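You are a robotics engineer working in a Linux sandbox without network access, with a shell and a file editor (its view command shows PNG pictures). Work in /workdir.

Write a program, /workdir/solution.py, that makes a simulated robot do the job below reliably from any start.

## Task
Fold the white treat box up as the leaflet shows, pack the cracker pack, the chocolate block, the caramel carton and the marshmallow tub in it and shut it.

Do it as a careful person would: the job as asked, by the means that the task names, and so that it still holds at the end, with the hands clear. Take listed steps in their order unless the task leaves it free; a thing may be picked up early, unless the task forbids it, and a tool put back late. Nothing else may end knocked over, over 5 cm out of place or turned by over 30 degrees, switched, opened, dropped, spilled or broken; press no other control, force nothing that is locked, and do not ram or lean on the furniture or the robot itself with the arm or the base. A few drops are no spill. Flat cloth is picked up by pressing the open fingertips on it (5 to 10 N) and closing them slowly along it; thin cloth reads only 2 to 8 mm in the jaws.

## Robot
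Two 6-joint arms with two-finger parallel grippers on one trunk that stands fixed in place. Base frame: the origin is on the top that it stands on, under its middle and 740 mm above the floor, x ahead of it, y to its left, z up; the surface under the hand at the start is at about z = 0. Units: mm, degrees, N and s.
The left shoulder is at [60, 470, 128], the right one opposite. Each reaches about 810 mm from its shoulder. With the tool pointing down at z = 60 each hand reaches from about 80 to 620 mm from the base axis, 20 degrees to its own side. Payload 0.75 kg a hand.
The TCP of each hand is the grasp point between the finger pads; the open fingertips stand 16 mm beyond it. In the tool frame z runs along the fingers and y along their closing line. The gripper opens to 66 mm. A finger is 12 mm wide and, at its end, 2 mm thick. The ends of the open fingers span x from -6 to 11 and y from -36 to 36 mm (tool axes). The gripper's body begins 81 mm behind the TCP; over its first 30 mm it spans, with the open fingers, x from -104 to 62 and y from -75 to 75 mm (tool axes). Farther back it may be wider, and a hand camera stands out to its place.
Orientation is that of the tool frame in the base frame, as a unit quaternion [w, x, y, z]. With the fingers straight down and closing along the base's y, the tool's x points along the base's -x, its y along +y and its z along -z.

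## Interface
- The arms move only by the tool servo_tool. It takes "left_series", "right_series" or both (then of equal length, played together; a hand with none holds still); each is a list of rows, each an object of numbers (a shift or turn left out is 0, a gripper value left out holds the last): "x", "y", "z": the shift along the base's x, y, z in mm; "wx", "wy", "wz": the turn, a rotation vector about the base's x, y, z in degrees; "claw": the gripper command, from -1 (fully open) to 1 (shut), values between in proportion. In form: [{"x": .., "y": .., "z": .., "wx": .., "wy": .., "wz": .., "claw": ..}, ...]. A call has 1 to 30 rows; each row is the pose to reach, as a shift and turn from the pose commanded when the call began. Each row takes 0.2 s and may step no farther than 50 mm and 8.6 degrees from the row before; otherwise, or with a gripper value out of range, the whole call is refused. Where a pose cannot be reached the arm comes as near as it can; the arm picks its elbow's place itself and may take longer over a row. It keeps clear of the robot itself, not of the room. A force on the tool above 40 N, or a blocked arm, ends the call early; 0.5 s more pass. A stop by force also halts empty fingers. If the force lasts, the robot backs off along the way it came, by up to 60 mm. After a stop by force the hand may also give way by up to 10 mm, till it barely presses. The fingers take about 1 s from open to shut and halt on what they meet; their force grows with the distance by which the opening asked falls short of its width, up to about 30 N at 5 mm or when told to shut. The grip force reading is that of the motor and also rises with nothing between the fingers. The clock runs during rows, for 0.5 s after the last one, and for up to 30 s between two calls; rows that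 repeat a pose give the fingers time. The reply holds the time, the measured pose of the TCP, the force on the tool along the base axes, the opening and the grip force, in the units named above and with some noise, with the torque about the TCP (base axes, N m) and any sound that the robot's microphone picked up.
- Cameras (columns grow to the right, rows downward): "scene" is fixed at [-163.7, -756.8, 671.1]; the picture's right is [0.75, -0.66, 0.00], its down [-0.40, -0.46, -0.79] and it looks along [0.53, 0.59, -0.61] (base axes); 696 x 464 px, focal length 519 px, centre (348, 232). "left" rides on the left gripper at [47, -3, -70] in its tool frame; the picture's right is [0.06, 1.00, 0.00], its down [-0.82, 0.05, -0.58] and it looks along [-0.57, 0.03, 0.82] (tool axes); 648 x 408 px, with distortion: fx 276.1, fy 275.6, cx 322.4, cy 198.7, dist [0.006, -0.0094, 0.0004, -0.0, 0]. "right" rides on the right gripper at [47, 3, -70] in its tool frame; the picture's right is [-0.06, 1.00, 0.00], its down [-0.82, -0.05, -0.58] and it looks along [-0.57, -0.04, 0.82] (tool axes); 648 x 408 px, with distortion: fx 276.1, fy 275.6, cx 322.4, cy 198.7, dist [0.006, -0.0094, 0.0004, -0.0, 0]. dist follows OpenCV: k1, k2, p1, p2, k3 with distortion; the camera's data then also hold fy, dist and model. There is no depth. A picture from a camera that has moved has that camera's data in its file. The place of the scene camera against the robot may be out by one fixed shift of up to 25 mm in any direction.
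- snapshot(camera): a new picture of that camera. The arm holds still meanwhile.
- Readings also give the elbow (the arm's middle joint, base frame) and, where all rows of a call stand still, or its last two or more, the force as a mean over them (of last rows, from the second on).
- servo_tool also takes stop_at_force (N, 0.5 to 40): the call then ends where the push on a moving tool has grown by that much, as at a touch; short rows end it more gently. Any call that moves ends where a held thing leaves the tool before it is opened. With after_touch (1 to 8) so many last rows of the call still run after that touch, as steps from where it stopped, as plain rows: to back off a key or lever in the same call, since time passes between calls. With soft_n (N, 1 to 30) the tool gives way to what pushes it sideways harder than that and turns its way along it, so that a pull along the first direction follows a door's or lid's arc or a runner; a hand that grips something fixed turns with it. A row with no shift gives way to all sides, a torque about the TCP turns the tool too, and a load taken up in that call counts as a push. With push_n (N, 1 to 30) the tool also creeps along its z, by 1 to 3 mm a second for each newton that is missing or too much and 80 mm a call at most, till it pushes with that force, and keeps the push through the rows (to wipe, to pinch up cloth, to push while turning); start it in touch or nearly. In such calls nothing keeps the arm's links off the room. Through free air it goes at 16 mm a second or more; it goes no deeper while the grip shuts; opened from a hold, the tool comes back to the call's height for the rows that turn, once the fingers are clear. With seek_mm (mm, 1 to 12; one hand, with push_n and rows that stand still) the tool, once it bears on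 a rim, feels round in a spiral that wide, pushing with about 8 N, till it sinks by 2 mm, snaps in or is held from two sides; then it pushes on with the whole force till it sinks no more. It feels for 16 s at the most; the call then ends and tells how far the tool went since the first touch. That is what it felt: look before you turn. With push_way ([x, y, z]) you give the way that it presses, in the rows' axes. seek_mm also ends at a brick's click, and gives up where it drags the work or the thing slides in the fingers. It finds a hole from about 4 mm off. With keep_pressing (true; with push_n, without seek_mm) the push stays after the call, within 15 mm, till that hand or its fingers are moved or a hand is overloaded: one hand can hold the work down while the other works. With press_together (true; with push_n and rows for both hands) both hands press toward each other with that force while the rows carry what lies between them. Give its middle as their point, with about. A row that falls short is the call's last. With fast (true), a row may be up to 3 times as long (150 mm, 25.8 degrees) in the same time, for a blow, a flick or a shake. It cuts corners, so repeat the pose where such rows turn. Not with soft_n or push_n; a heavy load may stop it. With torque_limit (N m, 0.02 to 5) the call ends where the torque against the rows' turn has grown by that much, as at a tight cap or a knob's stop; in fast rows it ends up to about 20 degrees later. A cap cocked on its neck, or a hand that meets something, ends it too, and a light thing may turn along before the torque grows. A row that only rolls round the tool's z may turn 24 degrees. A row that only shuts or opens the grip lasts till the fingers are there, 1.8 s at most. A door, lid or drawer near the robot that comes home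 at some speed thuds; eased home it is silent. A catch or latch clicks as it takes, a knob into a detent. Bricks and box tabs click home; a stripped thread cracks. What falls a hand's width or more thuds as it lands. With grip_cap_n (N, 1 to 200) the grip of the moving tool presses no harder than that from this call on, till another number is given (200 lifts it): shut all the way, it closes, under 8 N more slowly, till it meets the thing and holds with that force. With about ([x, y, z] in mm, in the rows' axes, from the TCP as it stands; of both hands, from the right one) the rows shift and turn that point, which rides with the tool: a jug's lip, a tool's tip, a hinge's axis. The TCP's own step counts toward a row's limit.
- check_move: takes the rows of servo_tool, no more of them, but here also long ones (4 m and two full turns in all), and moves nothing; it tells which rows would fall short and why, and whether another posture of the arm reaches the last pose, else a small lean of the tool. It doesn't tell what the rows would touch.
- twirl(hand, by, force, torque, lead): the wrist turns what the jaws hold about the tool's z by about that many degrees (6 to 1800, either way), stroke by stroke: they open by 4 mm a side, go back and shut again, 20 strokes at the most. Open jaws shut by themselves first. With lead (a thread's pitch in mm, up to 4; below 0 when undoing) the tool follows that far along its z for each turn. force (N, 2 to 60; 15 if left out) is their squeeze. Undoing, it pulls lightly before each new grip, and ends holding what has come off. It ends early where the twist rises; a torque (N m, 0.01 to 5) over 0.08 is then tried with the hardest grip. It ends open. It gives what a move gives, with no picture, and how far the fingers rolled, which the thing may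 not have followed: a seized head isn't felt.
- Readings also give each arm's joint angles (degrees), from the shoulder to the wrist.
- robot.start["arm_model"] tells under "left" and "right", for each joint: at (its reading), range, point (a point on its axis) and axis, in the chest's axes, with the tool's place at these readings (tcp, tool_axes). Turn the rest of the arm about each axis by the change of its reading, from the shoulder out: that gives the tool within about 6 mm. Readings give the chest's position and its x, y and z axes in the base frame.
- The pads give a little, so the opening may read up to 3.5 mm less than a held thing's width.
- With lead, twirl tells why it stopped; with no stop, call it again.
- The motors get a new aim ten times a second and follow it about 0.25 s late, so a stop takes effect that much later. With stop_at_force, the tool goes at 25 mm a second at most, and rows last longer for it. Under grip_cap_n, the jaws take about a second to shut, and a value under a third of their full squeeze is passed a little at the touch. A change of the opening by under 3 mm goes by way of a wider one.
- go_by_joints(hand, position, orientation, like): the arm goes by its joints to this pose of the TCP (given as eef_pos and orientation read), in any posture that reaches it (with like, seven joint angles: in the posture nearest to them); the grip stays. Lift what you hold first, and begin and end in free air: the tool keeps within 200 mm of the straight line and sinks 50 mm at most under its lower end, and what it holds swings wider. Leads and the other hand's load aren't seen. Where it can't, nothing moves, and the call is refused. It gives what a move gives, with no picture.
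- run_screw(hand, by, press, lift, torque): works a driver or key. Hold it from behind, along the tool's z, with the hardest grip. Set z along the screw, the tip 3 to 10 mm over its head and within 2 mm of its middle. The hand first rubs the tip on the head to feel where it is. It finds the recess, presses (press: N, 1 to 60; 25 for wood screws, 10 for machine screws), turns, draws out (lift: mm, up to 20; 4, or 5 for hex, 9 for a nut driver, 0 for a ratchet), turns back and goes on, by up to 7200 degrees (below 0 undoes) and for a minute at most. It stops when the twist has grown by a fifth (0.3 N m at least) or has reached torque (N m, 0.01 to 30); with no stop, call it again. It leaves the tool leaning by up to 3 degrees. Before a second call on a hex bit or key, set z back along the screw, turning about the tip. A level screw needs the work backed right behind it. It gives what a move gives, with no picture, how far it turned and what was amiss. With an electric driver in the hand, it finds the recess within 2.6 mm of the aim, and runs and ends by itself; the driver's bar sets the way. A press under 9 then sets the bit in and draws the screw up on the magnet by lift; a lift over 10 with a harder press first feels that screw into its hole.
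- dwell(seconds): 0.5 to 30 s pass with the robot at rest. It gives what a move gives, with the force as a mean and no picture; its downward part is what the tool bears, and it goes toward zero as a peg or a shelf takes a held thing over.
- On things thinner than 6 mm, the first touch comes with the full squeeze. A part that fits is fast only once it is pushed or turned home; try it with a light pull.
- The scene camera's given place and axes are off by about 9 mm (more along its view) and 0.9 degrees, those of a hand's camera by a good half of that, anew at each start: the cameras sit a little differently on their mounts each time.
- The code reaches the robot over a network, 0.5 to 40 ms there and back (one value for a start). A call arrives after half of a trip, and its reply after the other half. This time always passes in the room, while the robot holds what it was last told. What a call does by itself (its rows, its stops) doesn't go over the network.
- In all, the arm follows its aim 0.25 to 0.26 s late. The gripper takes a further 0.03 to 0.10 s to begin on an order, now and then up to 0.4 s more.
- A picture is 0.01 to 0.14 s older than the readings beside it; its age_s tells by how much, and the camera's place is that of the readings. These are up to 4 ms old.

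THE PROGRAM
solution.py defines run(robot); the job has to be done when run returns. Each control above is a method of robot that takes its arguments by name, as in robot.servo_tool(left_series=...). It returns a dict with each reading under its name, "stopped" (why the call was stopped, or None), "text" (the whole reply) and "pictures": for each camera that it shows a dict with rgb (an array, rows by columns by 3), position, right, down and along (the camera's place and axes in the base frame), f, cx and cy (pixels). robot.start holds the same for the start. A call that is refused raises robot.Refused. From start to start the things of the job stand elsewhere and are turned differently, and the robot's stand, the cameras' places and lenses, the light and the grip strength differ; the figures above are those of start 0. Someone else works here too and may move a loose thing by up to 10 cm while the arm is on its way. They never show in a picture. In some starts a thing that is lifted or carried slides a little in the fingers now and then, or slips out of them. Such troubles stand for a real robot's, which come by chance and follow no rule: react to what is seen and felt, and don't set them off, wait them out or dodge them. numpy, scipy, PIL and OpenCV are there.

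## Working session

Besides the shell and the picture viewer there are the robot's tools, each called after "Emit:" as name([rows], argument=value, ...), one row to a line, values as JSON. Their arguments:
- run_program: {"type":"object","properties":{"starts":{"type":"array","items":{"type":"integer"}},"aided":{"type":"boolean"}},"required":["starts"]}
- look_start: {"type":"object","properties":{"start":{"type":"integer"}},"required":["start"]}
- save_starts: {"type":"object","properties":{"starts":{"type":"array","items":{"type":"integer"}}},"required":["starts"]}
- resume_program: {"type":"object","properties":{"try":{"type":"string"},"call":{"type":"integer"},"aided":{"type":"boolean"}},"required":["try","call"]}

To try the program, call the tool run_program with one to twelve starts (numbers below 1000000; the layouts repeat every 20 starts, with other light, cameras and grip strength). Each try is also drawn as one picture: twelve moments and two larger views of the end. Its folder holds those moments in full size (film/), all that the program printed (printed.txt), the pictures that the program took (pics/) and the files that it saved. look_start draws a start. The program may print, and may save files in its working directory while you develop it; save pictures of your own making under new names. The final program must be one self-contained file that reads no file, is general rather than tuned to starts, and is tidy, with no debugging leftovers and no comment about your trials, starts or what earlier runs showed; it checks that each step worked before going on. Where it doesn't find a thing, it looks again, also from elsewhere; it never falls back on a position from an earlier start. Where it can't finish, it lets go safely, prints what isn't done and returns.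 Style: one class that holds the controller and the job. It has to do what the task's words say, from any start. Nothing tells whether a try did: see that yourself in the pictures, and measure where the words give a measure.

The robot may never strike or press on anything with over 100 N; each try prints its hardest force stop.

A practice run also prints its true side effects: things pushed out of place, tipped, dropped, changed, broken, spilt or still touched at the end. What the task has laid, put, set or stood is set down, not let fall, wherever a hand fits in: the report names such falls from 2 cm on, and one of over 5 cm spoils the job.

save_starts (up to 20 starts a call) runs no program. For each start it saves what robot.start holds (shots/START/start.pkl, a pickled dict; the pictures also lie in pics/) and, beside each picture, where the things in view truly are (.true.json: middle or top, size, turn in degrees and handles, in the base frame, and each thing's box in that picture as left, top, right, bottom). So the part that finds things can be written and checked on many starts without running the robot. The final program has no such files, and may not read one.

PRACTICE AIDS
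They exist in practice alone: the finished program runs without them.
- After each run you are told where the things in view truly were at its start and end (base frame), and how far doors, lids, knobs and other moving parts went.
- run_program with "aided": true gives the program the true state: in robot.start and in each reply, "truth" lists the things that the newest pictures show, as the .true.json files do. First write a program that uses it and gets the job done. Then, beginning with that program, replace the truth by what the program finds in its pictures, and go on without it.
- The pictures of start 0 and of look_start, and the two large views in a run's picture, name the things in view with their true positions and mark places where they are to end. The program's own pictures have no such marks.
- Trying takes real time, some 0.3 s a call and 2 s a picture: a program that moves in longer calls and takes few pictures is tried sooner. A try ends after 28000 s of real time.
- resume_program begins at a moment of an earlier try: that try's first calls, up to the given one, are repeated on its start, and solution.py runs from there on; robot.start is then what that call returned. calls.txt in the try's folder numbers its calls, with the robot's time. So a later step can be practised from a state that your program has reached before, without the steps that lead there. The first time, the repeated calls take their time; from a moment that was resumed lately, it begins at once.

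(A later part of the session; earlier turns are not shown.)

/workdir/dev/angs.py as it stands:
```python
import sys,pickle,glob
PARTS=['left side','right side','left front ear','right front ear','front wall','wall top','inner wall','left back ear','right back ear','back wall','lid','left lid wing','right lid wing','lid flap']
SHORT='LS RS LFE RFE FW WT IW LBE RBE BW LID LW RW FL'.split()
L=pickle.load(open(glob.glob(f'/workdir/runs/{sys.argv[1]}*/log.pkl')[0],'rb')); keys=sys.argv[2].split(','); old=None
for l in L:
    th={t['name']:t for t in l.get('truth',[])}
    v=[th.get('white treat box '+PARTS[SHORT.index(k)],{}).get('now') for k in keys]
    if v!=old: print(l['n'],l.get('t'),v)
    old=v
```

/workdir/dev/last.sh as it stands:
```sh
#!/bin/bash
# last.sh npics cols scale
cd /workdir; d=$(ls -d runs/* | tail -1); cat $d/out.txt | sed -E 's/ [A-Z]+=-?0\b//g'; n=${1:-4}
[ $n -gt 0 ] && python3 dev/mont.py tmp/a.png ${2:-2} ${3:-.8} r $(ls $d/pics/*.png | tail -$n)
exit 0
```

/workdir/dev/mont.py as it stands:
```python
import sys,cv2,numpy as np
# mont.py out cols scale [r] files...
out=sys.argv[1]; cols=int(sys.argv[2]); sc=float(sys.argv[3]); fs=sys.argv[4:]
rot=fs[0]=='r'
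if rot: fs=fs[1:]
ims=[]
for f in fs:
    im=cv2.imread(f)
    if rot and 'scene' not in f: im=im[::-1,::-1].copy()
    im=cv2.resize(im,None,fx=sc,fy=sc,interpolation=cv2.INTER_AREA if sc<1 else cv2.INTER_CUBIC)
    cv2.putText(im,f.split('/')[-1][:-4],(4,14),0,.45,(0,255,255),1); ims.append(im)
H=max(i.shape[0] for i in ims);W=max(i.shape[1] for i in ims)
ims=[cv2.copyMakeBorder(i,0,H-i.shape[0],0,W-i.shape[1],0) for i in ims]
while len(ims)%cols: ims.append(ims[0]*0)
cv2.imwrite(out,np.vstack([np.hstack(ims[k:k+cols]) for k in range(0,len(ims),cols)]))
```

```bash
cd /workdir/dev; ./last.sh 6 3 .6; python3 angs.py 043 BW,LID,FL,LW,RW
```

```text
333 R [ 1.5 39.2 127.2] off [ 2.5 -2.3 0.9] F[ -7 -16 -3] w4.3 g0 | box [280, 125, 2] -178 t0 LS=89 RS=89 RFE=90 FW=89 WT=83 IW=96 LID=60 LW=93 RW=89 FL=94  
334 L [-3.4 90.6 58.9] off [-3.4 2.1 -1.1] F[-1 2 -2] w66.0 g0 | box [279, 125, 2] -178 t0   
335 R [ 1.3 48.6 96.1] off [0.9 0.3 1.9] F[-4 -7 0] w4.1 g0 | box [279, 126, 2] -179 t0 LID=72  
336 R [ 0.5 51. 70.9] off [ 0.9 -1. -2.3] F[-2 -5 0] w4.1 g0 | box [279, 127, 2] -178 t0 LID=82 FL=98  
337 snap left box [279, 127, 2] -178 t0 
339 R [ 0.6 53.4 47.4] off [ 1. -0.6 -4.2] F[ 7 17 2] w4.0 g0 | box [279, 127, 2] -178 t0 LID=92 FL=94  
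340 snap left box [279, 127, 2] -178 t0 
341 R [ 0.7 52.9 46.9] off [ 1.1 -1.1 -4.8] F[-1 -3 5] w3.2 g0 | box [279, 127, 2] -178 t0   
342 snap scene box [279, 127, 2] -178 t0 RBE=90 BW=90
343 R [ 1.3 53.9 71.3] off [ 0.9 -0.9 -0.4] F[0 1 0] w4.2 g0 | box [279, 127, 2] -178 t0 LID=84  
344 snap left box [279, 127, 2] -178 t0 
345 R [ 0.6 53.6 110.3] off [ 0.3 -0.2 -1.4] F[ 6 16 4] w4.1 g0 | box [279, 128, 1] -178 t0 BW=85 LID=74  
346 snap left box [279, 128, 2] -178 t0 
347 snap scene box [279, 128, 1] -178 t0 
332 629.6 [None, 51.6, 93.6, 92.7, 89.4]
333 630.7 [None, 59.9, 93.6, 92.7, 89.4]
335 634.2 [None, 72.4, 93.6, 92.7, 89.4]
336 635.8 [None, 82.2, 97.5, 92.6, 89.4]
338 637.0 [None, 82.2, 95.1, 92.6, 89.4]
339 638.3 [None, 91.6, 93.5, 92.6, 89.4]
341 639.7 [None, 91.7, 93.4, 92.6, 89.4]
342 None [90.4, 91.7, None, 92.6, 89.4]
343 641.6 [89.0, 83.8, None, 92.6, 89.4]
344 None [89.0, 83.8, 93.3, 92.6, 89.4]
345 643.8 [85.1, 73.9, 93.3, 92.6, 89.4]
346 None [85.1, 74.0, 93.3, 92.6, 89.4]
347 None [85.1, 73.9, 93.3, 92.6, 89.4]
```

```bash
cd /workdir/dev; ls; cat base0.py; cat base1.py
```

```text
angs.py
base0.py
base1.py
cal.pkl
cal1.py
cal2.py
cal3.py
cal4.py
cal5.py
dedup.py
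dry.py
e1.py
e2.py
e3.py
e4.py
e5.py
e6.py
e7.py
e8.py
e9.py
geo.py
kin.py
last.sh
lay.py
lib1.py
lib2.py
mk.sh
mont.py
mosaic.npy
ops.py
outline.pkl
prof.py
r1.py
st.py
state.py
stiff.py
util.py
import numpy as np, pickle, time, cv2
from scipy.spatial.transform import Rotation as Rot
def rv(v): return Rot.from_rotvec(np.radians(np.asarray(v,float))).as_matrix()
def vr(R): return np.degrees(Rot.from_matrix(R).as_rotvec())
def q2R(q): return Rot.from_quat([q[1],q[2],q[3],q[0]]).as_matrix()
def unit(v): v=np.asarray(v,float); return v/np.linalg.norm(v)
DOWN=np.diag([-1.,1,-1])
def frame(z,x):
    z=unit(z); x=np.asarray(x,float); x=unit(x-z*(x@z)); return np.column_stack([x,np.cross(z,x),z])
class B:
    def __init__(s,robot):
        s.r=robot; s.last=robot.start; s.log=[]; s.keep('start',robot.start)
        s.aim={h:s.pose(h) for h in ('left','right')}
    def keep(s,tag,r):
        d={k:v for k,v in r.items() if k!='text'}; d['tag']=tag; d['aim']=dict(getattr(s,'aim',{})); s.log.append(d)
        if 'left_eef_pos' in r: s.last=r
    def save(s): pickle.dump(s.log,open('log.pkl','wb'))
    def pose(s,h): return np.array(s.last[h+'_eef_pos']),q2R(s.last[h+'_orientation'])
    def move(s,step=35,turn=8,hold=0,claw=None,**kw):
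        goals={h:kw.pop(h) for h in ('left','right') if h in kw}
        n=1
        for h,(p,R) in goals.items():
            n=max(n,int(np.ceil(np.linalg.norm(p-s.aim[h][0])/step)),int(np.ceil(np.linalg.norm(vr(R@s.aim[h][1].T))/turn)))
        a0=dict(s.aim); fr=[min(1,(i+1)/n) for i in range(n+hold)]
        for k in range(0,len(fr),30):
            args={}; new={}
            for h,(p,R) in goals.items():
                rows=[]
                for f in fr[k:k+30]:
                    pp=a0[h][0]+(p-a0[h][0])*f; RR=rv(vr(R@a0[h][1].T)*f)@a0[h][1]
                    d=pp-s.aim[h][0]; w=vr(RR@s.aim[h][1].T)
                    row=dict(zip(('x','y','z','wx','wy','wz'),map(float,[*d,*w])))
                    if claw and h in claw: row['claw']=claw[h]
                    rows.append(row)
                args[h+'_series']=rows; new[h]=(pp,RR)
            t=time.time(); r=s.r.servo_tool(**args,**kw); s.aim.update(new); s.keep('move',r)
            for h in goals:
                p,R=s.pose(h); print(h,'aim',s.aim[h][0].round(1),'off',(p-s.aim[h][0]).round(1),vr(R@s.aim[h][1].T).round(1),'F',r[h+'_force'],'w',r[h+'_grip_width'],r['stopped'],list(r.get('pictures',{})),round(time.time()-t,1))
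        return r
    def snap(s,c):
        r=s.r.snapshot(camera=c); s.keep('snap',r); return r
SH={'left':np.array([60.,470,128]),'right':np.array([60.,-470,128])}
SG={'left':-1,'right':1}
LO=np.array([-175,-104,2,-175,-105,-175.]); HI=np.array([175,70,178,175,126,175.])
def Rz(a): return rv([0,0,a])
def Ry(a): return rv([0,a,0])
def Rx(a): return rv([a,0,0])
def fk(h,q,full=False):
    s=SG[h]; R0=Rz(s*q[0]); R1=R0@Ry(q[1]); e=SH[h]+R1@[59.55,0,300]; R2=R1@Ry(q[2]); w=e+R2@[0,0,300]
    R3=R2@Rz(s*q[3]); R4=R3@Ry(q[4]); R=R4@Rz(s*q[5]); p=w+R@[0,0,199.75]
    if full: return p,R,np.array([SH[h],SH[h],e,w,w,w]),np.array([s*R0[:,2],R1[:,1],R2[:,1],s*R3[:,2],R4[:,1],s*R[:,2]])
    return p,R
def ik(h,p,R,like=None):
    s=SG[h]; w=p-R[:,2]*199.75-SH[h]; a=np.degrees(np.arctan2(w[1],w[0])); r=np.hypot(w[0],w[1]); d=np.linalg.norm(w)
    L=np.hypot(59.55,300); o=np.degrees(np.arctan2(59.55,300))
    if d>L+300: return None
    b=np.degrees(np.arccos((L*L+d*d-9e4)/(2*L*d))); g=np.degrees(np.arccos((d*d-L*L-9e4)/(600*L)))
    q1=np.degrees(np.arctan2(r,w[2]))-b-o; q2=g+o
    M=(Rz(a)@Ry(q1+q2)).T@R
    q4=np.degrees(np.arccos(np.clip(M[2,2],-1,1))); q3=np.degrees(np.arctan2(M[1,2],M[0,2])); q5=np.degrees(np.arctan2(M[2,1],-M[2,0]))
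    q=np.array([s*a,q1,q2,s*q3,q4,s*q5])
    if like is not None:
        u=q.copy(); u[4]*=-1; u[[3,5]]=u[[3,5]]%360-180
        if abs(u-like).sum()<abs(q-like).sum(): return u
    return q
def ok(h,p,R,m=8):
    q=ik(h,p,R); return q is not None and (q>LO+m).all() and (q<HI-m).all() and q[2]>30 and q[4]>20
def grav(h,q):
    p,R,P,A=fk(h,q,True); pts=[(P[1]+P[2])/2,(P[2]+P[3])/2,P[3]+R[:,2]*80]; ms=[.8,.74,.9]; out=np.zeros(6)
    for j in range(1,5):
        for k,first in enumerate((1,3,5)):
            if j<=first: out[j]+=A[j]@np.cross(pts[k]-P[j],[0,0,-9.81e-3*ms[k]])
    return out
SAG=np.array([0,-.145,-.12,-.5,-.25,0]); FRIC=np.array([.05,.75,.38,.14,.28,.25])
COMP=np.array([.43,.24,.22,.6,.3,2])
TIP=np.array([0,0,16.]); A=lambda *a:np.array(a,float)
PARTS=['left side','right side','left front ear','right front ear','front wall','wall top','inner wall','left back ear','right back ear','back wall','lid','left lid wing','right lid wing','lid flap']
SHORT='LS RS LFE RFE FW WT IW LBE RBE BW LID LW RW FL'.split()
class C:
    """poses are of the fingertip (16 mm beyond the TCP), true frame"""
    def __init__(s,robot,state=None):
        s.r=robot; s.last=robot.start; s.log=[]; s.out=open('out.txt','w'); s.n=0
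        s.dq={'right':A(-.69,-.55,.7,1.75,-.55,-2.5),'left':A(-.54,.04,-.18,.75,.75,1.1)}
        s.bias={h:np.zeros(6) for h in SH}; s.aim={};s.want={};s.dir={};s.claw={}; s.th={}; s.F={h:np.zeros(3) for h in SH}
        for h in SH:
            q=s.q(h); s.aim[h]=(fk(h,q+SAG*grav(h,q)*.7)[0],DOWN); s.want[h]=s.tip(h); s.dir[h]=np.zeros(6); s.claw[h]=66
        if state: s.aim,s.want,s.dir,s.claw,s.n,s.th,s.F=pickle.loads(bytes.fromhex(state))
        s.keep('start',robot.start); s.fix()
    def say(s,*a): print(*a,file=s.out,flush=True)
    def keep(s,tag,r):
        d={k:v for k,v in r.items()}; d['tag']=tag
        if tag!='start': s.n+=1
        for t in r.get('truth',[]): s.th[t['name']]=t
        d['n']=s.n; d['state']=pickle.dumps((s.aim,s.want,s.dir,s.claw,s.n,s.th,s.F)); s.log.append(d)
        if 'left_eef_pos' in r: s.last=r
    def save(s): pickle.dump(s.log,open('log.pkl','wb'))
    def q(s,h): return ik(h,np.array(s.last[h+'_eef_pos']),q2R(s.last[h+'_orientation']),np.delete(s.last[h+'_joint angles'],2))
    def tip(s,h):
        p,R=fk(h,s.q(h)+s.dq[h]); return p+R@TIP,R
    def box(s):
        for l in s.log[::-1]:
            if any(t['name']=='white treat box' for t in l['truth']): return boxpose(l['truth'])
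    def fix(s): s.T=s.box()
    def W(s,x,y,z,R=None,w=None,F=None):
        t,Rb=s.T; return (t+Rb@A(x,y,z),None if R is None else Rb@R,w,None if F is None else Rb@A(*F))
    def tell(s,r):
        th={t['name']:t for t in r.get('truth',[])}; b=th.get('white treat box')
        return ('box %s %s t%s '%(b['centre'],b['yaw'],b['tilt']) if b else '').replace('.0','')+s.changed(th)
    def changed(s,th):
        old=s.__dict__.setdefault('told',{}); new={k:th['white treat box '+n]['now'] for k,n in zip(SHORT,PARTS) if 'white treat box '+n in th}; new={k:v for k,v in new.items() if abs(v-old.get(k,0))>2}; old.update(new)
        return ' '.join('%s=%.0f'%kv for kv in new.items())
    def go(s,step=35,turn=7,hold=0,jaw=14,quiet=0,on=0,**kw):
        """left/right: list of (p,R[,width]) or single"""
        G={h:kw.pop(h) for h in SH if h in kw}; G={h:(g if isinstance(g,list) else [g]) for h,g in G.items()}
        path={h:[] for h in G}; cur={h:(*s.want[h],s.claw[h],s.F[h]) for h in G}
        for k in range(max(map(len,G.values()))):
            nxt={}
            for h in G:
                g=G[h][min(k,len(G[h])-1)]; g=(*g,None,None)[:4]; nxt[h]=tuple(c if v is None else v for v,c in zip(g,cur[h]))
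            n=max(max(1,int(np.ceil(np.linalg.norm(nxt[h][0]-cur[h][0])/step)),int(np.ceil(np.linalg.norm(vr(nxt[h][1]@cur[h][1].T))/turn)),int(np.ceil(abs(nxt[h][2]-cur[h][2])/jaw)),int(np.ceil(np.linalg.norm(nxt[h][3]-cur[h][3])/6))) for h in G)
            for h in G:
                (p0,R0,w0,f0),(p1,R1,w1,f1)=cur[h],nxt[h]
                for f in np.arange(1,n+1)/n: path[h].append((p0+(p1-p0)*f,rv(vr(R1@R0.T)*f)@R0,w0+(w1-w0)*f,f0+(f1-f0)*f))
            cur=nxt
        cmd={}
        for h in G:
            path[h]+=[path[h][-1]]*(hold+1); p,R=s.want[h]; q0=ik(h,p-R@TIP,R,s.q(h)); cmd[h]=[]
            for i,(p,R,w,F) in enumerate(path[h]):
                q=ik(h,p-R@TIP,R,q0)
                if q is None or (q<LO+3).any() or (q>HI-3).any(): raise Exception(('unreachable',h,p,q))
                s.dir[h]=np.clip(s.dir[h]+(q-q0)/.15,-1,1); q0=q; q=q-s.dq[h]
                if hold>=0 and i==len(path[h])-1: s.dir[h]=s.dir[h]*0
                _,_,P,Ax=fk(h,q,True); tau=np.cross(Ax,p-P)@F/1000
                cmd[h].append((*fk(h,q+s.bias[h]+SAG*grav(h,q)+FRIC*s.dir[h]+COMP*tau),w))
        N=len(cmd[h])
        k=0
        while k<N:
            args={}
            for h in G:
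                args[h+'_series']=[dict(zip(('x','y','z','wx','wy','wz','claw'),map(float,[*(p-s.aim[h][0]),*vr(R@s.aim[h][1].T),np.clip(1-w/33,-1,1)]))) for p,R,w in cmd[h][k:k+30]]
            r=s.r.servo_tool(**args,**kw); j=min(N,k+30)-1
            for h in G: s.aim[h]=cmd[h][j][:2]; s.want[h]=path[h][j][:2]; s.claw[h]=path[h][j][2]; s.F[h]=path[h][j][3]
            s.keep('move',r); t,Rb=s.box(); msg='%d'%s.n
            for h in G:
                p,R=s.tip(h); msg+=' %s %s off %s F%s w%.1f g%.0f'%(h[0].upper(),((p-t)@Rb).round(1),((p-s.want[h][0])@Rb).round(1),np.round(r[h+'_force']).astype(int),r[h+'_grip_width'],r[h+'_finger_force'])
            if not quiet or r['stopped'] or r.get('heard'): s.say(' '.join(msg.split()),'|',s.tell(r),r.get('heard',''),(r['stopped'] or '')[:88].replace('the force on the tool passed its limit',''))
            if r['stopped']:
                for h in G: s.want[h]=s.tip(h); q=s.q(h); s.aim[h]=fk(h,q+SAG*grav(h,q)); s.dir[h]*=0; s.F[h]=s.F[h]*0
                if on and 'left the tool' in r['stopped']: k=min(N-1,k+int(r['stopped'].split()[3])); on-=1; continue
                break
            k+=30
        return r
    def trim(s,h):
        p,R=s.want[h]; q=s.q(h); s.bias[h]+=ik(h,p-R@TIP,R,q)-s.dq[h]-q
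    def snap(s,c):
        r=s.r.snapshot(camera=c); s.keep('snap',r); s.say(s.n,'snap',c,s.tell(r)); return r

np.set_printoptions(suppress=True)
PIV={'left side':(91.5,0),'right side':(-91.5,0),'front wall':(0,96.5),'back wall':(0,-96.6)}
def boxpose(truth):
    th={t['name']:t for t in truth}; b0=th['white treat box']; a=[(0,0)]; b=[b0['centre'][:2]]
    for k,v in PIV.items():
        if 'white treat box '+k in th: a.append(v); b.append(th['white treat box '+k]['pivot'][:2])
    a=np.array(a,float);b=np.array(b); U=a-a.mean(0);V=b-b.mean(0); y=np.radians(b0['yaw']+180)
    R=Rz(np.degrees(np.arctan2((U[:,0]*V[:,1]-U[:,1]*V[:,0]).sum()+3000*np.sin(y),(U*V).sum()+3000*np.cos(y))))
    return np.r_[b.mean(0)-R[:2,:2]@a.mean(0),0],R
```

```bash
cd /workdir/dev; cat ops.py; cat e9.py; cat mk.sh st.py last.sh angs.py dry.py; ls ../runs
```

```text
RR=Rz(90)@DOWN; RL=Rz(-90)@DOWN; Z=A(0,0,1)
sind=lambda a:np.sin(np.radians(a)); cosd=lambda a:np.cos(np.radians(a))
e=lambda a:A(0,cosd(a),sind(a)); HL=Rx(-30)@RL; HR=Rx(30)@RR
class J(C):
    def q_(s,h,g,**k): return s.go(**{h:g},quiet=k.pop('quiet',1),**k)
    def note(s,tag): s.say(s.n,tag,s.tell(s.log[-1]),s.last.get('heard') or '')
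    def hold(s,h,x,y,R,N=25):
        W=s.W; s.fix(); s.q_(h,[W(x,y,120,R,66),W(x,y,15,R)]); s.q_(h,W(x,y,6,R),step=6); s.q_(h,W(x,y,6,R,66,(0,0,-N)),quiet=0)
    def up(s,h,z=120):
        p,R=s.want[h]; s.q_(h,[(p,R,None,A(0,0,0)),(A(p[0],p[1],z),R)])
    def drag(s,h,x,y,R,goal,yaw=0):
        s.hold(h,x,y,R,12); s.T=(A(*goal,0),Rz(yaw)); s.q_(h,s.W(x,y,5,R,66,(0,0,-12)),step=10,turn=3); s.up(h); s.snap(h); s.fix()
    def crease(s,c,out,R0):
        c=A(*c,3); out=A(*out,0); ax=np.cross(out,Z)
        def at(a,w,d,F=0,cl=None,z=0,P=0):
            R=rv(ax*a); return s.W(*(c-out*d+R@out*w/2+Z*z),R@R0,cl,-Z*F-out*P)
        return at
    def ang(s,name): return s.th.get('white treat box '+name,{'now':0})['now']
    def stroke(s,h,name,c,out,L,R0,end=176,N=18,P=4,cap=15,amax=38):
        at=s.crease(c,out,R0); s.fix(); s.q_(h,at(0,66,20,0,66,65)); s.snap(h); s.fix(); log=[]; th0=s.ang(name)
        def tell(r): log.append('%.0f w%.1f g%.0f N%.0f'%(s.ang(name),r[h+'_grip_width'],r[h+'_finger_force'],np.linalg.norm(r[h+'_force']))); return r
        def chord(th,r,d): return A(r*cosd(th)+1.5*sind(th)+d,r*sind(th)-1.5*cosd(th)-1.5)
        u0=chord(th0,L,0)[0]
        if th0<6:
            d=68-L; a0=-3
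            s.q_(h,[at(-4,66,d-7,z=25),at(-4,66,d-7,z=10)]); s.trim(h)
            s.q_(h,[at(-4,66,d-7,z=1.6),at(-4,66,d-7,3,z=1.6),at(-4,66,d,3,z=1.6),at(-4,66,d,N,z=1.6)],step=3.5)
            r=tell(s.q_(h,[at(a,66,d,N,np.interp(a,[-3.5,-.5],[66,52]),z=max(0,-66*sind(a)-3),P=np.interp(a,[-3,-1.5],[0,P])) for a in np.linspace(-3.5,-.5,8)],hold=-1,grip_cap_n=20))
            w=r[h+'_grip_width']; d2=w-u0; d-=(66-w)/2
        else:
            d=d2=min(L+7,65-u0); a0=-1.5
            s.q_(h,[at(a0,66,d-6,z=50),at(a0,66,d-6,z=10)],step=20); s.trim(h)
            s.q_(h,[at(a0,66,d,z=5),at(a0,66,d),at(a0,66,d,N)],step=4)
            r=tell(s.q_(h,at(a0,d+u0,d,N,d+u0-7,P=P),jaw=4,hold=0,grip_cap_n=float(np.interp(th0,[8,30],[17,11]))))
        hh=chord(th0,L,d2)@[-sind(a0),cosd(a0)]; path=[]; rt=min(L-10,30)
        for th in np.arange(th0+6,(end if d2>L+1 else 130)+1,4):
            v=chord(th,L,d2); t=chord(th,rt,d2); a=np.degrees(np.arctan2(v[1],v[0])-np.arcsin(min(hh/np.hypot(*v),.8)))
            if path and th>90: a=max(a,path[-1][0]+2)
            if a>amax and th-amax<30: break
            a=min(a,amax,np.degrees(np.arctan2(t[1],t[0])) if th>90 else 90)
            w=v@[cosd(a),sind(a)] if th-a<90 else (d2*sind(th)+1.5+1.5*cosd(th))/sind(th-a) if a==amax else np.hypot(*t)
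            path.append((a,w,np.interp(th-a,[70,110],[8,3]),P*np.interp(th-a,[50,80],[1,0])))
        for part in np.array_split(path,3):
            if r['stopped']: break
            r=tell(s.q_(h,[at(a,w,d,N,w-sh,P=p) for a,w,sh,p in part],hold=-1,on=3,**({} if part[0][0]==path[0][0] else dict(grip_cap_n=16 if th0<6 else 12)))); a,w=part[-1][:2]
        if not r['stopped']: s.q_(h,[at(a,w,d,N/2,min(66,w+3)) for a,w,_,_ in path[::-3]]+[at(0,66,d,N/2,66)],on=2,grip_cap_n=200)
        s.q_(h,[at(0,66,d,0,66,z=3),at(0,66,d-8,z=15),at(0,66,20,z=65)],step=15); s.note(' | '.join(log)+' rest %.0f'%s.ang(name))
    def ear(s,h,sx,sy,R0):
        W=s.W; s.fix(); c=A(sx*91.5,sy*93.3,0)
        def at(th,o=0,z=15,cl=None):
            R=rv(A(-sy*np.interp(th,[0,60,110,170],[10,20,20,5]),sx*np.interp(th,[20,100],[26,0]),0)); r=np.interp(th,[0,90,150],[44,36,38])
            o=o+np.interp(th,[0,45,90,135,175],[3.5,7,8,6,2.5]); T=c+r*A(-sx*sind(th),sy*cosd(th),0)+o*A(sx*cosd(th),sy*sind(th),0)+Z*z
            w=max(4,np.interp(th,[100,140],[104,93])-sx*T[0])
            return W(*(T+R@A(sx*w/2,0,0)),R@R0,w if cl is None else cl)
        s.q_(h,[at(0,35,90),at(0,22)])
        s.q_(h,[at(t) for t in range(0,91,10)],step=9,hold=-1); s.note('ear')
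        s.q_(h,[at(t) for t in range(100,171,10)]+[at(172,cl=8)],step=9,hold=2,quiet=0)
        s.q_(h,[at(150,cl=36),at(130),at(105),at(105,z=80)]); s.note('rest')
    def front(s,h,R0):
        W=s.W; s.fix()
        def tip(T,a,F=Z*0): return W(*(T-e(a)*33),Rx(a)@R0,66,F)
        def at(f,ph,r,a,F): return tip(A(0,96.5,1.5)+47.9*e(f)+r*e(f+ph),a,F*e(f+ph+90))
        s.q_(h,[tip(A(0,208,60),-38),tip(A(0,208,14),-38)])
        s.q_(h,[tip(A(0,208,4.5),-38),tip(A(0,192,4.5),-38)]+[at(f,10,36,-38,3) for f in range(4,85,5)],step=9,hold=-1,quiet=0)
        s.q_(h,[at(60,10,36,-35,0),at(40,10,36,-35,0),tip(A(0,190,95),-30)],step=15); s.note('rest')
    def roll(s,h,R):
        W=s.W; s.fix()
        def at(f,ph,r,F=0,D=0,w=None):
            T=A(0,96.5,1.5)+47.9*e(f)+r*e(f+ph); a=np.interp(ph,[20,80,140],[-33,-20,0]); w=w or max(6,np.interp(ph,[110,145],[108,98])-T[1])/cosd(a)
            return W(*(T+e(a)*w/2),Rx(a)@R,w,F*e(f+ph+90)-Z*D)
        s.q_(h,[at(45,-25,70),at(45,-40,35),at(48,-5,22)])
        s.q_(h,[at(f,10,22,4) for f in range(52,93,6)],hold=-1); s.note('up')
        for ps in (range(16,41,6),range(46,71,6),range(76,101,6),range(106,125,6),range(130,145,6),range(148,169,4)):
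            s.q_(h,[at(91,p,np.interp(p,[20,110,160],[21,24,42]),np.interp(p,[110,140],[17,0]),np.interp(p,[30,70,120,140],[6,0,0,10])) for p in ps],hold=-1,quiet=0)
        s.q_(h,(s.want[h][0],R,0),hold=3,quiet=0); s.note('shut'); s.snap('right')
        s.q_(h,(s.want[h][0],R,30,Z*0),hold=2,quiet=0);  s.snap('right')
    def fold(s,h,name,c,o,L,R,goal,**k):
        s.say('#',name)
        for i in range(8):
            s.stroke(h,name,c,o,L,R,**k)
            if s.ang(name)>goal: return
    def lift(s,h):
        W=s.W; s.fix()
        def at(b,w,o=24,T=0): return W(*(A(-86.5,-96.6,1.5)+Rx(-b)@A(0,-120,o)),Rx(-.38*b)@RR,w,Rx(-b)@A(0,-T,T))
        s.q_(h,[at(0,40,90),at(0,40)],step=20); s.q_(h,at(0,0),hold=2)
        s.q_(h,[at(b,0,T=3) for b in range(5,56,5)],quiet=0); s.snap('left'); s.q_(h,[at(b,0) for b in range(50,24,-5)]); s.q_(h,[at(25,40),at(25,40,80)]); s.note('rest')
    def lidpose(s,b,l,o=0,r=160,F=0,a=35):
        T=A(0,-96.6,1.5)+Rx(-b)@A(0,-47.8,0)+Rx(-b-l)@A(0,-r,-3.5-o)
        w=np.interp(b+l,[20,60,90,120],[4,50,50,4]); return s.W(*(T-e(a)*w/2),Rx(a)@DOWN,w,Rx(-b-l)@Z*F)
def run(robot):
    b=J(robot,STATE); W=b.W; at=b.lidpose; h='right'
    try:
        b.q_(h,[at(90,t,F=1) for t in (58,62)],quiet=0); b.fix()
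        G=Rx(-40)@RL; b.q_('left',[W(0,115,42),W(0,115,60,G),W(0,89,60)],step=10,quiet=0)
        for ls in ((66,70,74),(76,78,80,82)): b.q_(h,[at(90,t,r=155,F=2) for t in ls],quiet=0)
        b.snap('left'); b.q_('left',W(0,150,70))
        b.q_(h,[at(90,t,r=155,F=2) for t in (84,87,90)],quiet=0)
        b.snap('left'); b.q_(h,at(90,90,r=155,F=8),quiet=0,hold=2); b.snap('scene'); b.q_(h,at(90,90,20,r=155),quiet=0,hold=3,step=10); b.snap('left'); b.q_(h,at(90,90,60,r=155),quiet=0,hold=3,step=10); b.snap('left'); b.snap('scene')
    finally: b.save()
#!/bin/bash
cd /workdir/dev; cat base0.py base1.py "$@" > ../solution.py
import sys,pickle,glob
L=pickle.load(open(glob.glob(f'/workdir/runs/{sys.argv[1]}*/log.pkl')[0],'rb'))
l=[l for l in L if l['n']==int(sys.argv[2])][-1]
open('/workdir/dev/state.py','w').write('STATE=%r\n'%l['state'].hex())
#!/bin/bash
# last.sh npics cols scale
cd /workdir; d=$(ls -d runs/* | tail -1); cat $d/out.txt | sed -E 's/ [A-Z]+=-?0\b//g'; n=${1:-4}
[ $n -gt 0 ] && python3 dev/mont.py tmp/a.png ${2:-2} ${3:-.8} r $(ls $d/pics/*.png | tail -$n)
exit 0
import sys,pickle,glob
PARTS=['left side','right side','left front ear','right front ear','front wall','wall top','inner wall','left back ear','right back ear','back wall','lid','left lid wing','right lid wing','lid flap']
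SHORT='LS RS LFE RFE FW WT IW LBE RBE BW LID LW RW FL'.split()
L=pickle.load(open(glob.glob(f'/workdir/runs/{sys.argv[1]}*/log.pkl')[0],'rb')); keys=sys.argv[2].split(','); old=None
for l in L:
    th={t['name']:t for t in l.get('truth',[])}
    v=[th.get('white treat box '+PARTS[SHORT.index(k)],{}).get('now') for k in keys]
    if v!=old: print(l['n'],l.get('t'),v)
    old=v
# kinematic dry run of solution.py: catches unreachable poses, refused rows, near collisions
import sys,pickle,json,glob,numpy as np,os
sys.path.insert(0,'/workdir'); sys.path.insert(0,'/workdir/dev'); os.chdir('/workdir/tmp')
import solution as S, base0 as K, geo
from scipy.spatial import cKDTree
class R:
    Refused=Exception
    def __init__(s,st):
        s.start=pickle.load(open(f'/workdir/shots/{st}/start.pkl','rb')); s.start['truth']=sum([json.load(open(f))['things'] for f in glob.glob(f'/workdir/shots/{st}/pics/*.true.json')],[]); s.n=0
        if len(sys.argv)>2: s.start=[l for l in pickle.load(open(glob.glob(f'/workdir/runs/{sys.argv[2]}*/log.pkl')[0],'rb')) if l['n']<=int(sys.argv[3]) and 'left_eef_pos' in l][-1]; s.n=int(sys.argv[3])
        s.p={h:(np.array(s.start[h+'_eef_pos']),K.q2R(s.start[h+'_orientation'])) for h in K.SH}; s.q={h:np.delete(s.start[h+'_joint angles'],2) for h in K.SH}; s.cur=dict(s.start)
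        if 'state' in s.start: s.p=dict(pickle.loads(s.start['state'])[0])
    def servo_tool(s,**k):
        s.n+=1; p0=dict(s.p); N=max(len(k.get(h+'_series',[])) for h in K.SH); m=dict(gap=99,z=99,xmax=0,pole=99,dq=0,q4=99)
        for i in range(N):
            for h in K.SH:
                if h+'_series' not in k: continue
                r=k[h+'_series'][i]; n=(p0[h][0]+[r[c] for c in 'xyz'],K.rv([r['w'+c] for c in 'xyz'])@p0[h][1])
                assert np.linalg.norm(n[0]-s.p[h][0])<50 and np.linalg.norm(K.vr(n[1]@s.p[h][1].T))<8.6,(s.n,i)
                s.p[h]=n; q=K.ik(h,*n,s.q[h]); m['dq']=max(m['dq'],abs(q-s.q[h]).max()); m['q4']=min(m['q4'],abs(q[4])); s.q[h]=q
                s.cur[h+'_joint angles']=np.insert(q,2,0); s.cur[h+'_eef_pos']=n[0]; s.cur[h+'_orientation']=K.Rot.from_matrix(n[1]).as_quat()[[3,0,1,2]]; s.cur[h+'_grip_width']=min(66,(1-r['claw'])*33+9)
            B={h:(geo.BODY+[0,0,16])@s.p[h][1].T+s.p[h][0] for h in K.SH}; a=np.vstack(list(B.values()))
            m['gap']=min(m['gap'],cKDTree(B['left']).query(B['right'])[0].min()); m['z']=min(m['z'],a[:,2].min()); m['xmax']=max(m['xmax'],(a[:,0]-.7*a[:,2]).max()); m['pole']=min(m['pole'],np.hypot(a[:,0]+.3*a[:,2],a[:,1]).min()-30)
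        bad={k:round(v) for k,v in m.items() if (v>dict(xmax=425,dq=22)[k] if k in('xmax','dq') else v<15)}
        if bad: print(s.n,bad)
        return dict(s.cur)
    def snapshot(s,camera): s.n+=1; return dict(s.cur)
    def dwell(s,seconds): s.n+=1; return dict(s.cur)
S.run(R(int(sys.argv[1]))); print('dry ok')
002_start0
003_start10
003_start11
003_start30
004_start10
005_start10
006_start10
007_start10
008_start10
009_start10
010_start10
011_start10
012_start10
013_start10
014_start10
015_start10
016_start10
017_start10
018_start10
019_start10
020_start10
021_start10
022_start10
023_start10
024_start10
025_start10
026_start10
027_start10
028_start10
029_start10
030_start10
031_start10
032_start10
033_start10
034_start10
035_start10
036_start10
037_start10
038_start10
039_start10
040_start10
041_start10
042_start10
043_start10
```

```bash
cd /workdir; ls tmp | head -50; ls runs/043_start10 runs/043_start10/pics runs/043_start10/film; cat runs/043_start10/out.txt; python3 dev/angs.py 043 BW,LID,FL,LW,RW,LS,RS,FW,WT,IW; python3 - <<'E'
import json,glob
for f in glob.glob('shots/10/pics/*.true.json')[:1]:
    d=json.load(open(f))
    for t in d['things']: print(t)
E
```

```text
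a.png
b.png
lay.png
log.pkl
m0.png
m12.png
m18.png
m6.png
out.txt
tab.py
tab2.py
runs/043_start10:
calls.txt
film
film.png
log.pkl
out.txt
pics
printed.txt
solution.py

runs/043_start10/film:
00_604s.png
01_604s.png
02_637s.png
03_637s.png
04_637s.png
05_640s.png
06_640s.png
07_644s.png
08_644s.png
09_644s.png
10_644s.png
11_644s.png

runs/043_start10/pics:
402_left.json
402_left.png
406_left.json
406_left.png
408_scene.json
408_scene.png
410_left.json
410_left.png
412_left.json
412_left.png
413_scene.json
413_scene.png
333 R [ 1.5 39.2 127.2] off [ 2.5 -2.3 0.9] F[ -7 -16 -3] w4.3 g0 | box [280, 125, 2] -178 t0 LS=89 RS=89 RFE=90 FW=89 WT=83 IW=96 LID=60 LW=93 RW=89 FL=94  
334 L [-3.4 90.6 58.9] off [-3.4 2.1 -1.1] F[-1 2 -2] w66.0 g0 | box [279, 125, 2] -178 t0   
335 R [ 1.3 48.6 96.1] off [0.9 0.3 1.9] F[-4 -7 0] w4.1 g0 | box [279, 126, 2] -179 t0 LID=72  
336 R [ 0.5 51. 70.9] off [ 0.9 -1. -2.3] F[-2 -5 0] w4.1 g0 | box [279, 127, 2] -178 t0 LID=82 FL=98  
337 snap left box [279, 127, 2] -178 t0 
339 R [ 0.6 53.4 47.4] off [ 1. -0.6 -4.2] F[ 7 17 2] w4.0 g0 | box [279, 127, 2] -178 t0 LID=92 FL=94  
340 snap left box [279, 127, 2] -178 t0 
341 R [ 0.7 52.9 46.9] off [ 1.1 -1.1 -4.8] F[-1 -3 5] w3.2 g0 | box [279, 127, 2] -178 t0   
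342 snap scene box [279, 127, 2] -178 t0 RBE=90 BW=90
343 R [ 1.3 53.9 71.3] off [ 0.9 -0.9 -0.4] F[0 1 0] w4.2 g0 | box [279, 127, 2] -178 t0 LID=84  
344 snap left box [279, 127, 2] -178 t0 
345 R [ 0.6 53.6 110.3] off [ 0.3 -0.2 -1.4] F[ 6 16 4] w4.1 g0 | box [279, 128, 1] -178 t0 BW=85 LID=74  
346 snap left box [279, 128, 2] -178 t0 
347 snap scene box [279, 128, 1] -178 t0 
332 629.6 [None, 51.6, 93.6, 92.7, 89.4, 88.8, 89.2, 89.4, 83.1, 96.0]
333 630.7 [None, 59.9, 93.6, 92.7, 89.4, 88.8, 89.2, 89.4, 83.1, 96.0]
335 634.2 [None, 72.4, 93.6, 92.7, 89.4, 88.8, 89.2, 89.4, 83.1, 96.0]
336 635.8 [None, 82.2, 97.5, 92.6, 89.4, 88.8, 89.2, 89.4, 83.1, 96.0]
338 637.0 [None, 82.2, 95.1, 92.6, 89.4, 88.8, 89.2, 89.4, 83.1, 96.0]
339 638.3 [None, 91.6, 93.5, 92.6, 89.4, 89.3, 89.4, 89.4, 83.1, 96.0]
341 639.7 [None, 91.7, 93.4, 92.6, 89.4, 89.4, 89.4, 89.4, 83.1, 96.0]
342 None [90.4, 91.7, None, 92.6, 89.4, 89.4, 89.4, 89.4, 83.1, 96.0]
343 641.6 [89.0, 83.8, None, 92.6, 89.4, 89.4, 89.4, 89.4, 83.1, 96.0]
344 None [89.0, 83.8, 93.3, 92.6, 89.4, 89.4, 89.4, 89.4, 83.1, 96.0]
345 643.8 [85.1, 73.9, 93.3, 92.6, 89.4, 89.4, 89.4, 89.4, 83.1, 96.0]
346 None [85.1, 74.0, 93.3, 92.6, 89.4, 89.4, 89.4, 89.4, 83.1, 96.0]
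347 None [85.1, 73.9, 93.3, 92.6, 89.4, 89.4, 89.4, 89.4, 83.1, 96.0]
{'name': 'white treat box', 'centre': [231.0, -58.0, 2.0], 'size': [183.0, 193.0, 3.0], 'yaw': 179.0, 'tilt': 0, 'foot_top_z': [0.0, 3.0], 'box': [369, 202, 467, 300]}
{'name': 'cracker pack', 'centre': [262.0, 212.0, 15.0], 'size': [70.0, 52.0, 30.0], 'yaw': -36.0, 'tilt': 0, 'foot_top_z': [0.0, 30.0], 'box': [335, 164, 364, 191]}
{'name': 'white treat box inside', 'top': [231.0, -59.0, 3.0], 'size': [156.0, 156.0], 'yaw': 179.0}
{'name': 'chocolate block', 'centre': [365.0, 211.0, 10.0], 'size': [74.0, 40.0, 19.0], 'yaw': -32.0, 'tilt': 0, 'foot_top_z': [0.0, 19.0], 'box': [359, 139, 389, 162]}
{'name': 'caramel carton', 'centre': [356.0, 350.0, 15.0], 'size': [52.0, 46.0, 30.0], 'yaw': -102.0, 'tilt': 0, 'foot_top_z': [0.0, 30.0], 'box': [321, 107, 346, 134]}
{'name': 'marshmallow tub', 'centre': [55.0, 145.0, 18.0], 'size': [54.0, 54.0, 36.0], 'yaw': 95.0, 'tilt': 0, 'foot_top_z': [0.0, 36.0], 'box': [307, 240, 328, 261]}
{'name': 'white treat box lid flap', 'centre': [228.0, -405.0, 2.0], 'handles': [[228.0, -417.0, 2.0]], 'moves': 'turns', 'axis': [-1.0, 0.01, 0.0], 'pivot': [228.0, -385.0, 2.0], 'now': 0.0, 'shut_open': [90.0, 0.0], 'box': [495, 308, 541, 362]}
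{'name': 'white treat box left lid wing', 'centre': [335.0, -298.0, 2.0], 'handles': [[348.0, -309.0, 2.0]], 'moves': 'turns', 'axis': [-0.01, -1.0, 0.0], 'pivot': [316.0, -295.0, 2.0], 'now': 0.0, 'shut_open': [90.0, 0.0], 'box': [482, 260, 536, 305]}
{'name': 'coconut collar', 'centre': [350.0, 440.0, 15.0], 'size': [70.0, 69.0, 30.0], 'yaw': -90.0, 'tilt': 0, 'foot_top_z': [0.0, 30.0], 'box': [295, 91, 320, 116]}
{'name': 'top shoot', 'centre': [460.0, 477.0, 29.0], 'size': [21.0, 19.0, 45.0], 'yaw': -90.0, 'tilt': 0, 'foot_top_z': [7.0, 52.0], 'box': [319, 56, 326, 68]}
{'name': 'large trunk ring', 'centre': [375.0, 545.0, 8.0], 'size': [50.0, 48.0, 16.0], 'yaw': -90.0, 'tilt': 0, 'foot_top_z': [0.0, 16.0], 'box': [276, 64, 294, 82]}
{'name': 'white treat box lid', 'centre': [229.0, -294.0, 2.0], 'moves': 'turns', 'axis': [-1.0, 0.01, 0.0], 'pivot': [230.0, -202.0, 2.0], 'now': 0.0, 'shut_open': [90.0, 0.0], 'box': [439, 261, 534, 358]}
{'name': 'small coconut', 'centre': [460.0, 529.0, 21.0], 'size': [21.0, 20.0, 28.0], 'yaw': -90.0, 'tilt': 0, 'foot_top_z': [7.0, 35.0], 'box': [305, 48, 313, 57]}
{'name': 'medium trunk ring', 'centre': [290.0, 545.0, 8.0], 'size': [42.0, 40.0, 16.0], 'yaw': -90.0, 'tilt': 0, 'foot_top_z': [0.0, 16.0], 'box': [257, 87, 273, 103]}
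{'name': 'palm crown', 'centre': [230.0, 440.0, 13.0], 'size': [86.0, 85.0, 26.0], 'yaw': -90.0, 'tilt': 0, 'foot_top_z': [0.0, 26.0], 'box': [263, 119, 295, 150]}
{'name': 'small coconut', 'centre': [460.0, 581.0, 21.0], 'size': [21.0, 20.0, 28.0], 'yaw': -90.0, 'tilt': 0, 'foot_top_z': [7.0, 35.0]}
```

```bash
cd /workdir; python3 dev/mont.py tmp/a.png 3 .75 r runs/043_start10/pics/*.png; grep -l -i leaflet shots/*/pics/*.true.json | head -3; ls runs/002_start0/pics runs/003_start10/pics | head -40; cat dev/mont.py dev/util.py
```

```text
shots/1/pics/000_left.true.json
shots/1/pics/000_right.true.json
shots/1/pics/000_scene.true.json
runs/002_start0/pics:
000_left.json
000_left.png
000_right.json
000_right.png
000_scene.json
000_scene.png
002_right.json
002_right.png
004_right.json
004_right.png
006_right.json
006_right.png
009_right.json
009_right.png
011_right.json
011_right.png
013_right.json
013_right.png
016_left.json
016_left.png
017_scene.json
017_scene.png
019_left.json
019_left.png
022_left.json
022_left.png
023_right.json
023_right.png

runs/003_start10/pics:
000_left.json
000_left.png
000_right.json
000_right.png
000_scene.json
000_scene.png
003_right.json
003_right.png
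006_right.json
import sys,cv2,numpy as np
# mont.py out cols scale [r] files...
out=sys.argv[1]; cols=int(sys.argv[2]); sc=float(sys.argv[3]); fs=sys.argv[4:]
rot=fs[0]=='r'
if rot: fs=fs[1:]
ims=[]
for f in fs:
    im=cv2.imread(f)
    if rot and 'scene' not in f: im=im[::-1,::-1].copy()
    im=cv2.resize(im,None,fx=sc,fy=sc,interpolation=cv2.INTER_AREA if sc<1 else cv2.INTER_CUBIC)
    cv2.putText(im,f.split('/')[-1][:-4],(4,14),0,.45,(0,255,255),1); ims.append(im)
H=max(i.shape[0] for i in ims);W=max(i.shape[1] for i in ims)
ims=[cv2.copyMakeBorder(i,0,H-i.shape[0],0,W-i.shape[1],0) for i in ims]
while len(ims)%cols: ims.append(ims[0]*0)
cv2.imwrite(out,np.vstack([np.hstack(ims[k:k+cols]) for k in range(0,len(ims),cols)]))
import numpy as np,pickle,cv2,json,glob
from base0 import *
np.set_printoptions(precision=2,suppress=True,linewidth=200)
def camRT(p): 
    R=np.column_stack([p['right'],p['down'],p['along']]); u,_,v=np.linalg.svd(R); return np.array(p['position'],float),u@v
def proj(p,c,R,X):
    Y=(X-c)@R; z=Y[...,2]; x=Y[...,0]/z; y=Y[...,1]/z
    if 'dist' in p:
        k1,k2,p1,p2,k3=p['dist']; r=np.minimum(x*x+y*y,3); g=1+r*(k1+r*(k2+r*k3))
        x,y=x*g+2*p1*x*y+p2*(r+2*x*x),y*g+p1*(r+2*y*y)+2*p2*x*y
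    return np.stack([p['f']*x+p['cx'],p.get('fy',p['f'])*y+p['cy']],-1),z
LOC={'':(0,0),'back wall':(0,-120.8),'front wall':(0,120.8),'inner wall':(0,174.9),'wall top':(0,148.1),'left back ear':(115.5,-120.3),'right back ear':(-115.5,-120.3),'left front ear':(115.5,122.4),'right front ear':(-115.5,122.4),'left side':(115.6,0),'right side':(-115.6,0),'lid':(0,-236),'lid flap':(0,-347),'left lid wing':(106,-239),'right lid wing':(-106,-239)}
def flatpose(truths):
    th={t['name']:t for t in truths}
    a=[];b=[]
    for k,v in LOC.items():
        n=('white treat box '+k).strip()
        if n in th: a.append(v); b.append(th[n]['centre'][:2])
    a=np.array(a);b=np.array(b); A=a-a.mean(0);B=b-b.mean(0)
    y=np.degrees(np.arctan2((A[:,0]*B[:,1]-A[:,1]*B[:,0]).sum(),(A*B).sum())); R=Rz(y)
    return np.r_[b.mean(0)-R[:2,:2]@a.mean(0),0],R
def rect(p,c,R,s=2,xr=(-160,160),yr=(-390,220),z=3):
    # image: columns = -y, rows = -x
    X,Y=np.meshgrid(np.arange(xr[1],xr[0],-1/s),np.arange(yr[1],yr[0],-1/s),indexing='ij')
    uv,d=proj(p,c,R,np.stack([X,Y,X*0+z],-1)); uv[d<=0]=-9
    return cv2.remap(p['rgb'],uv[...,0].astype('f4'),uv[...,1].astype('f4'),cv2.INTER_CUBIC),uv
```

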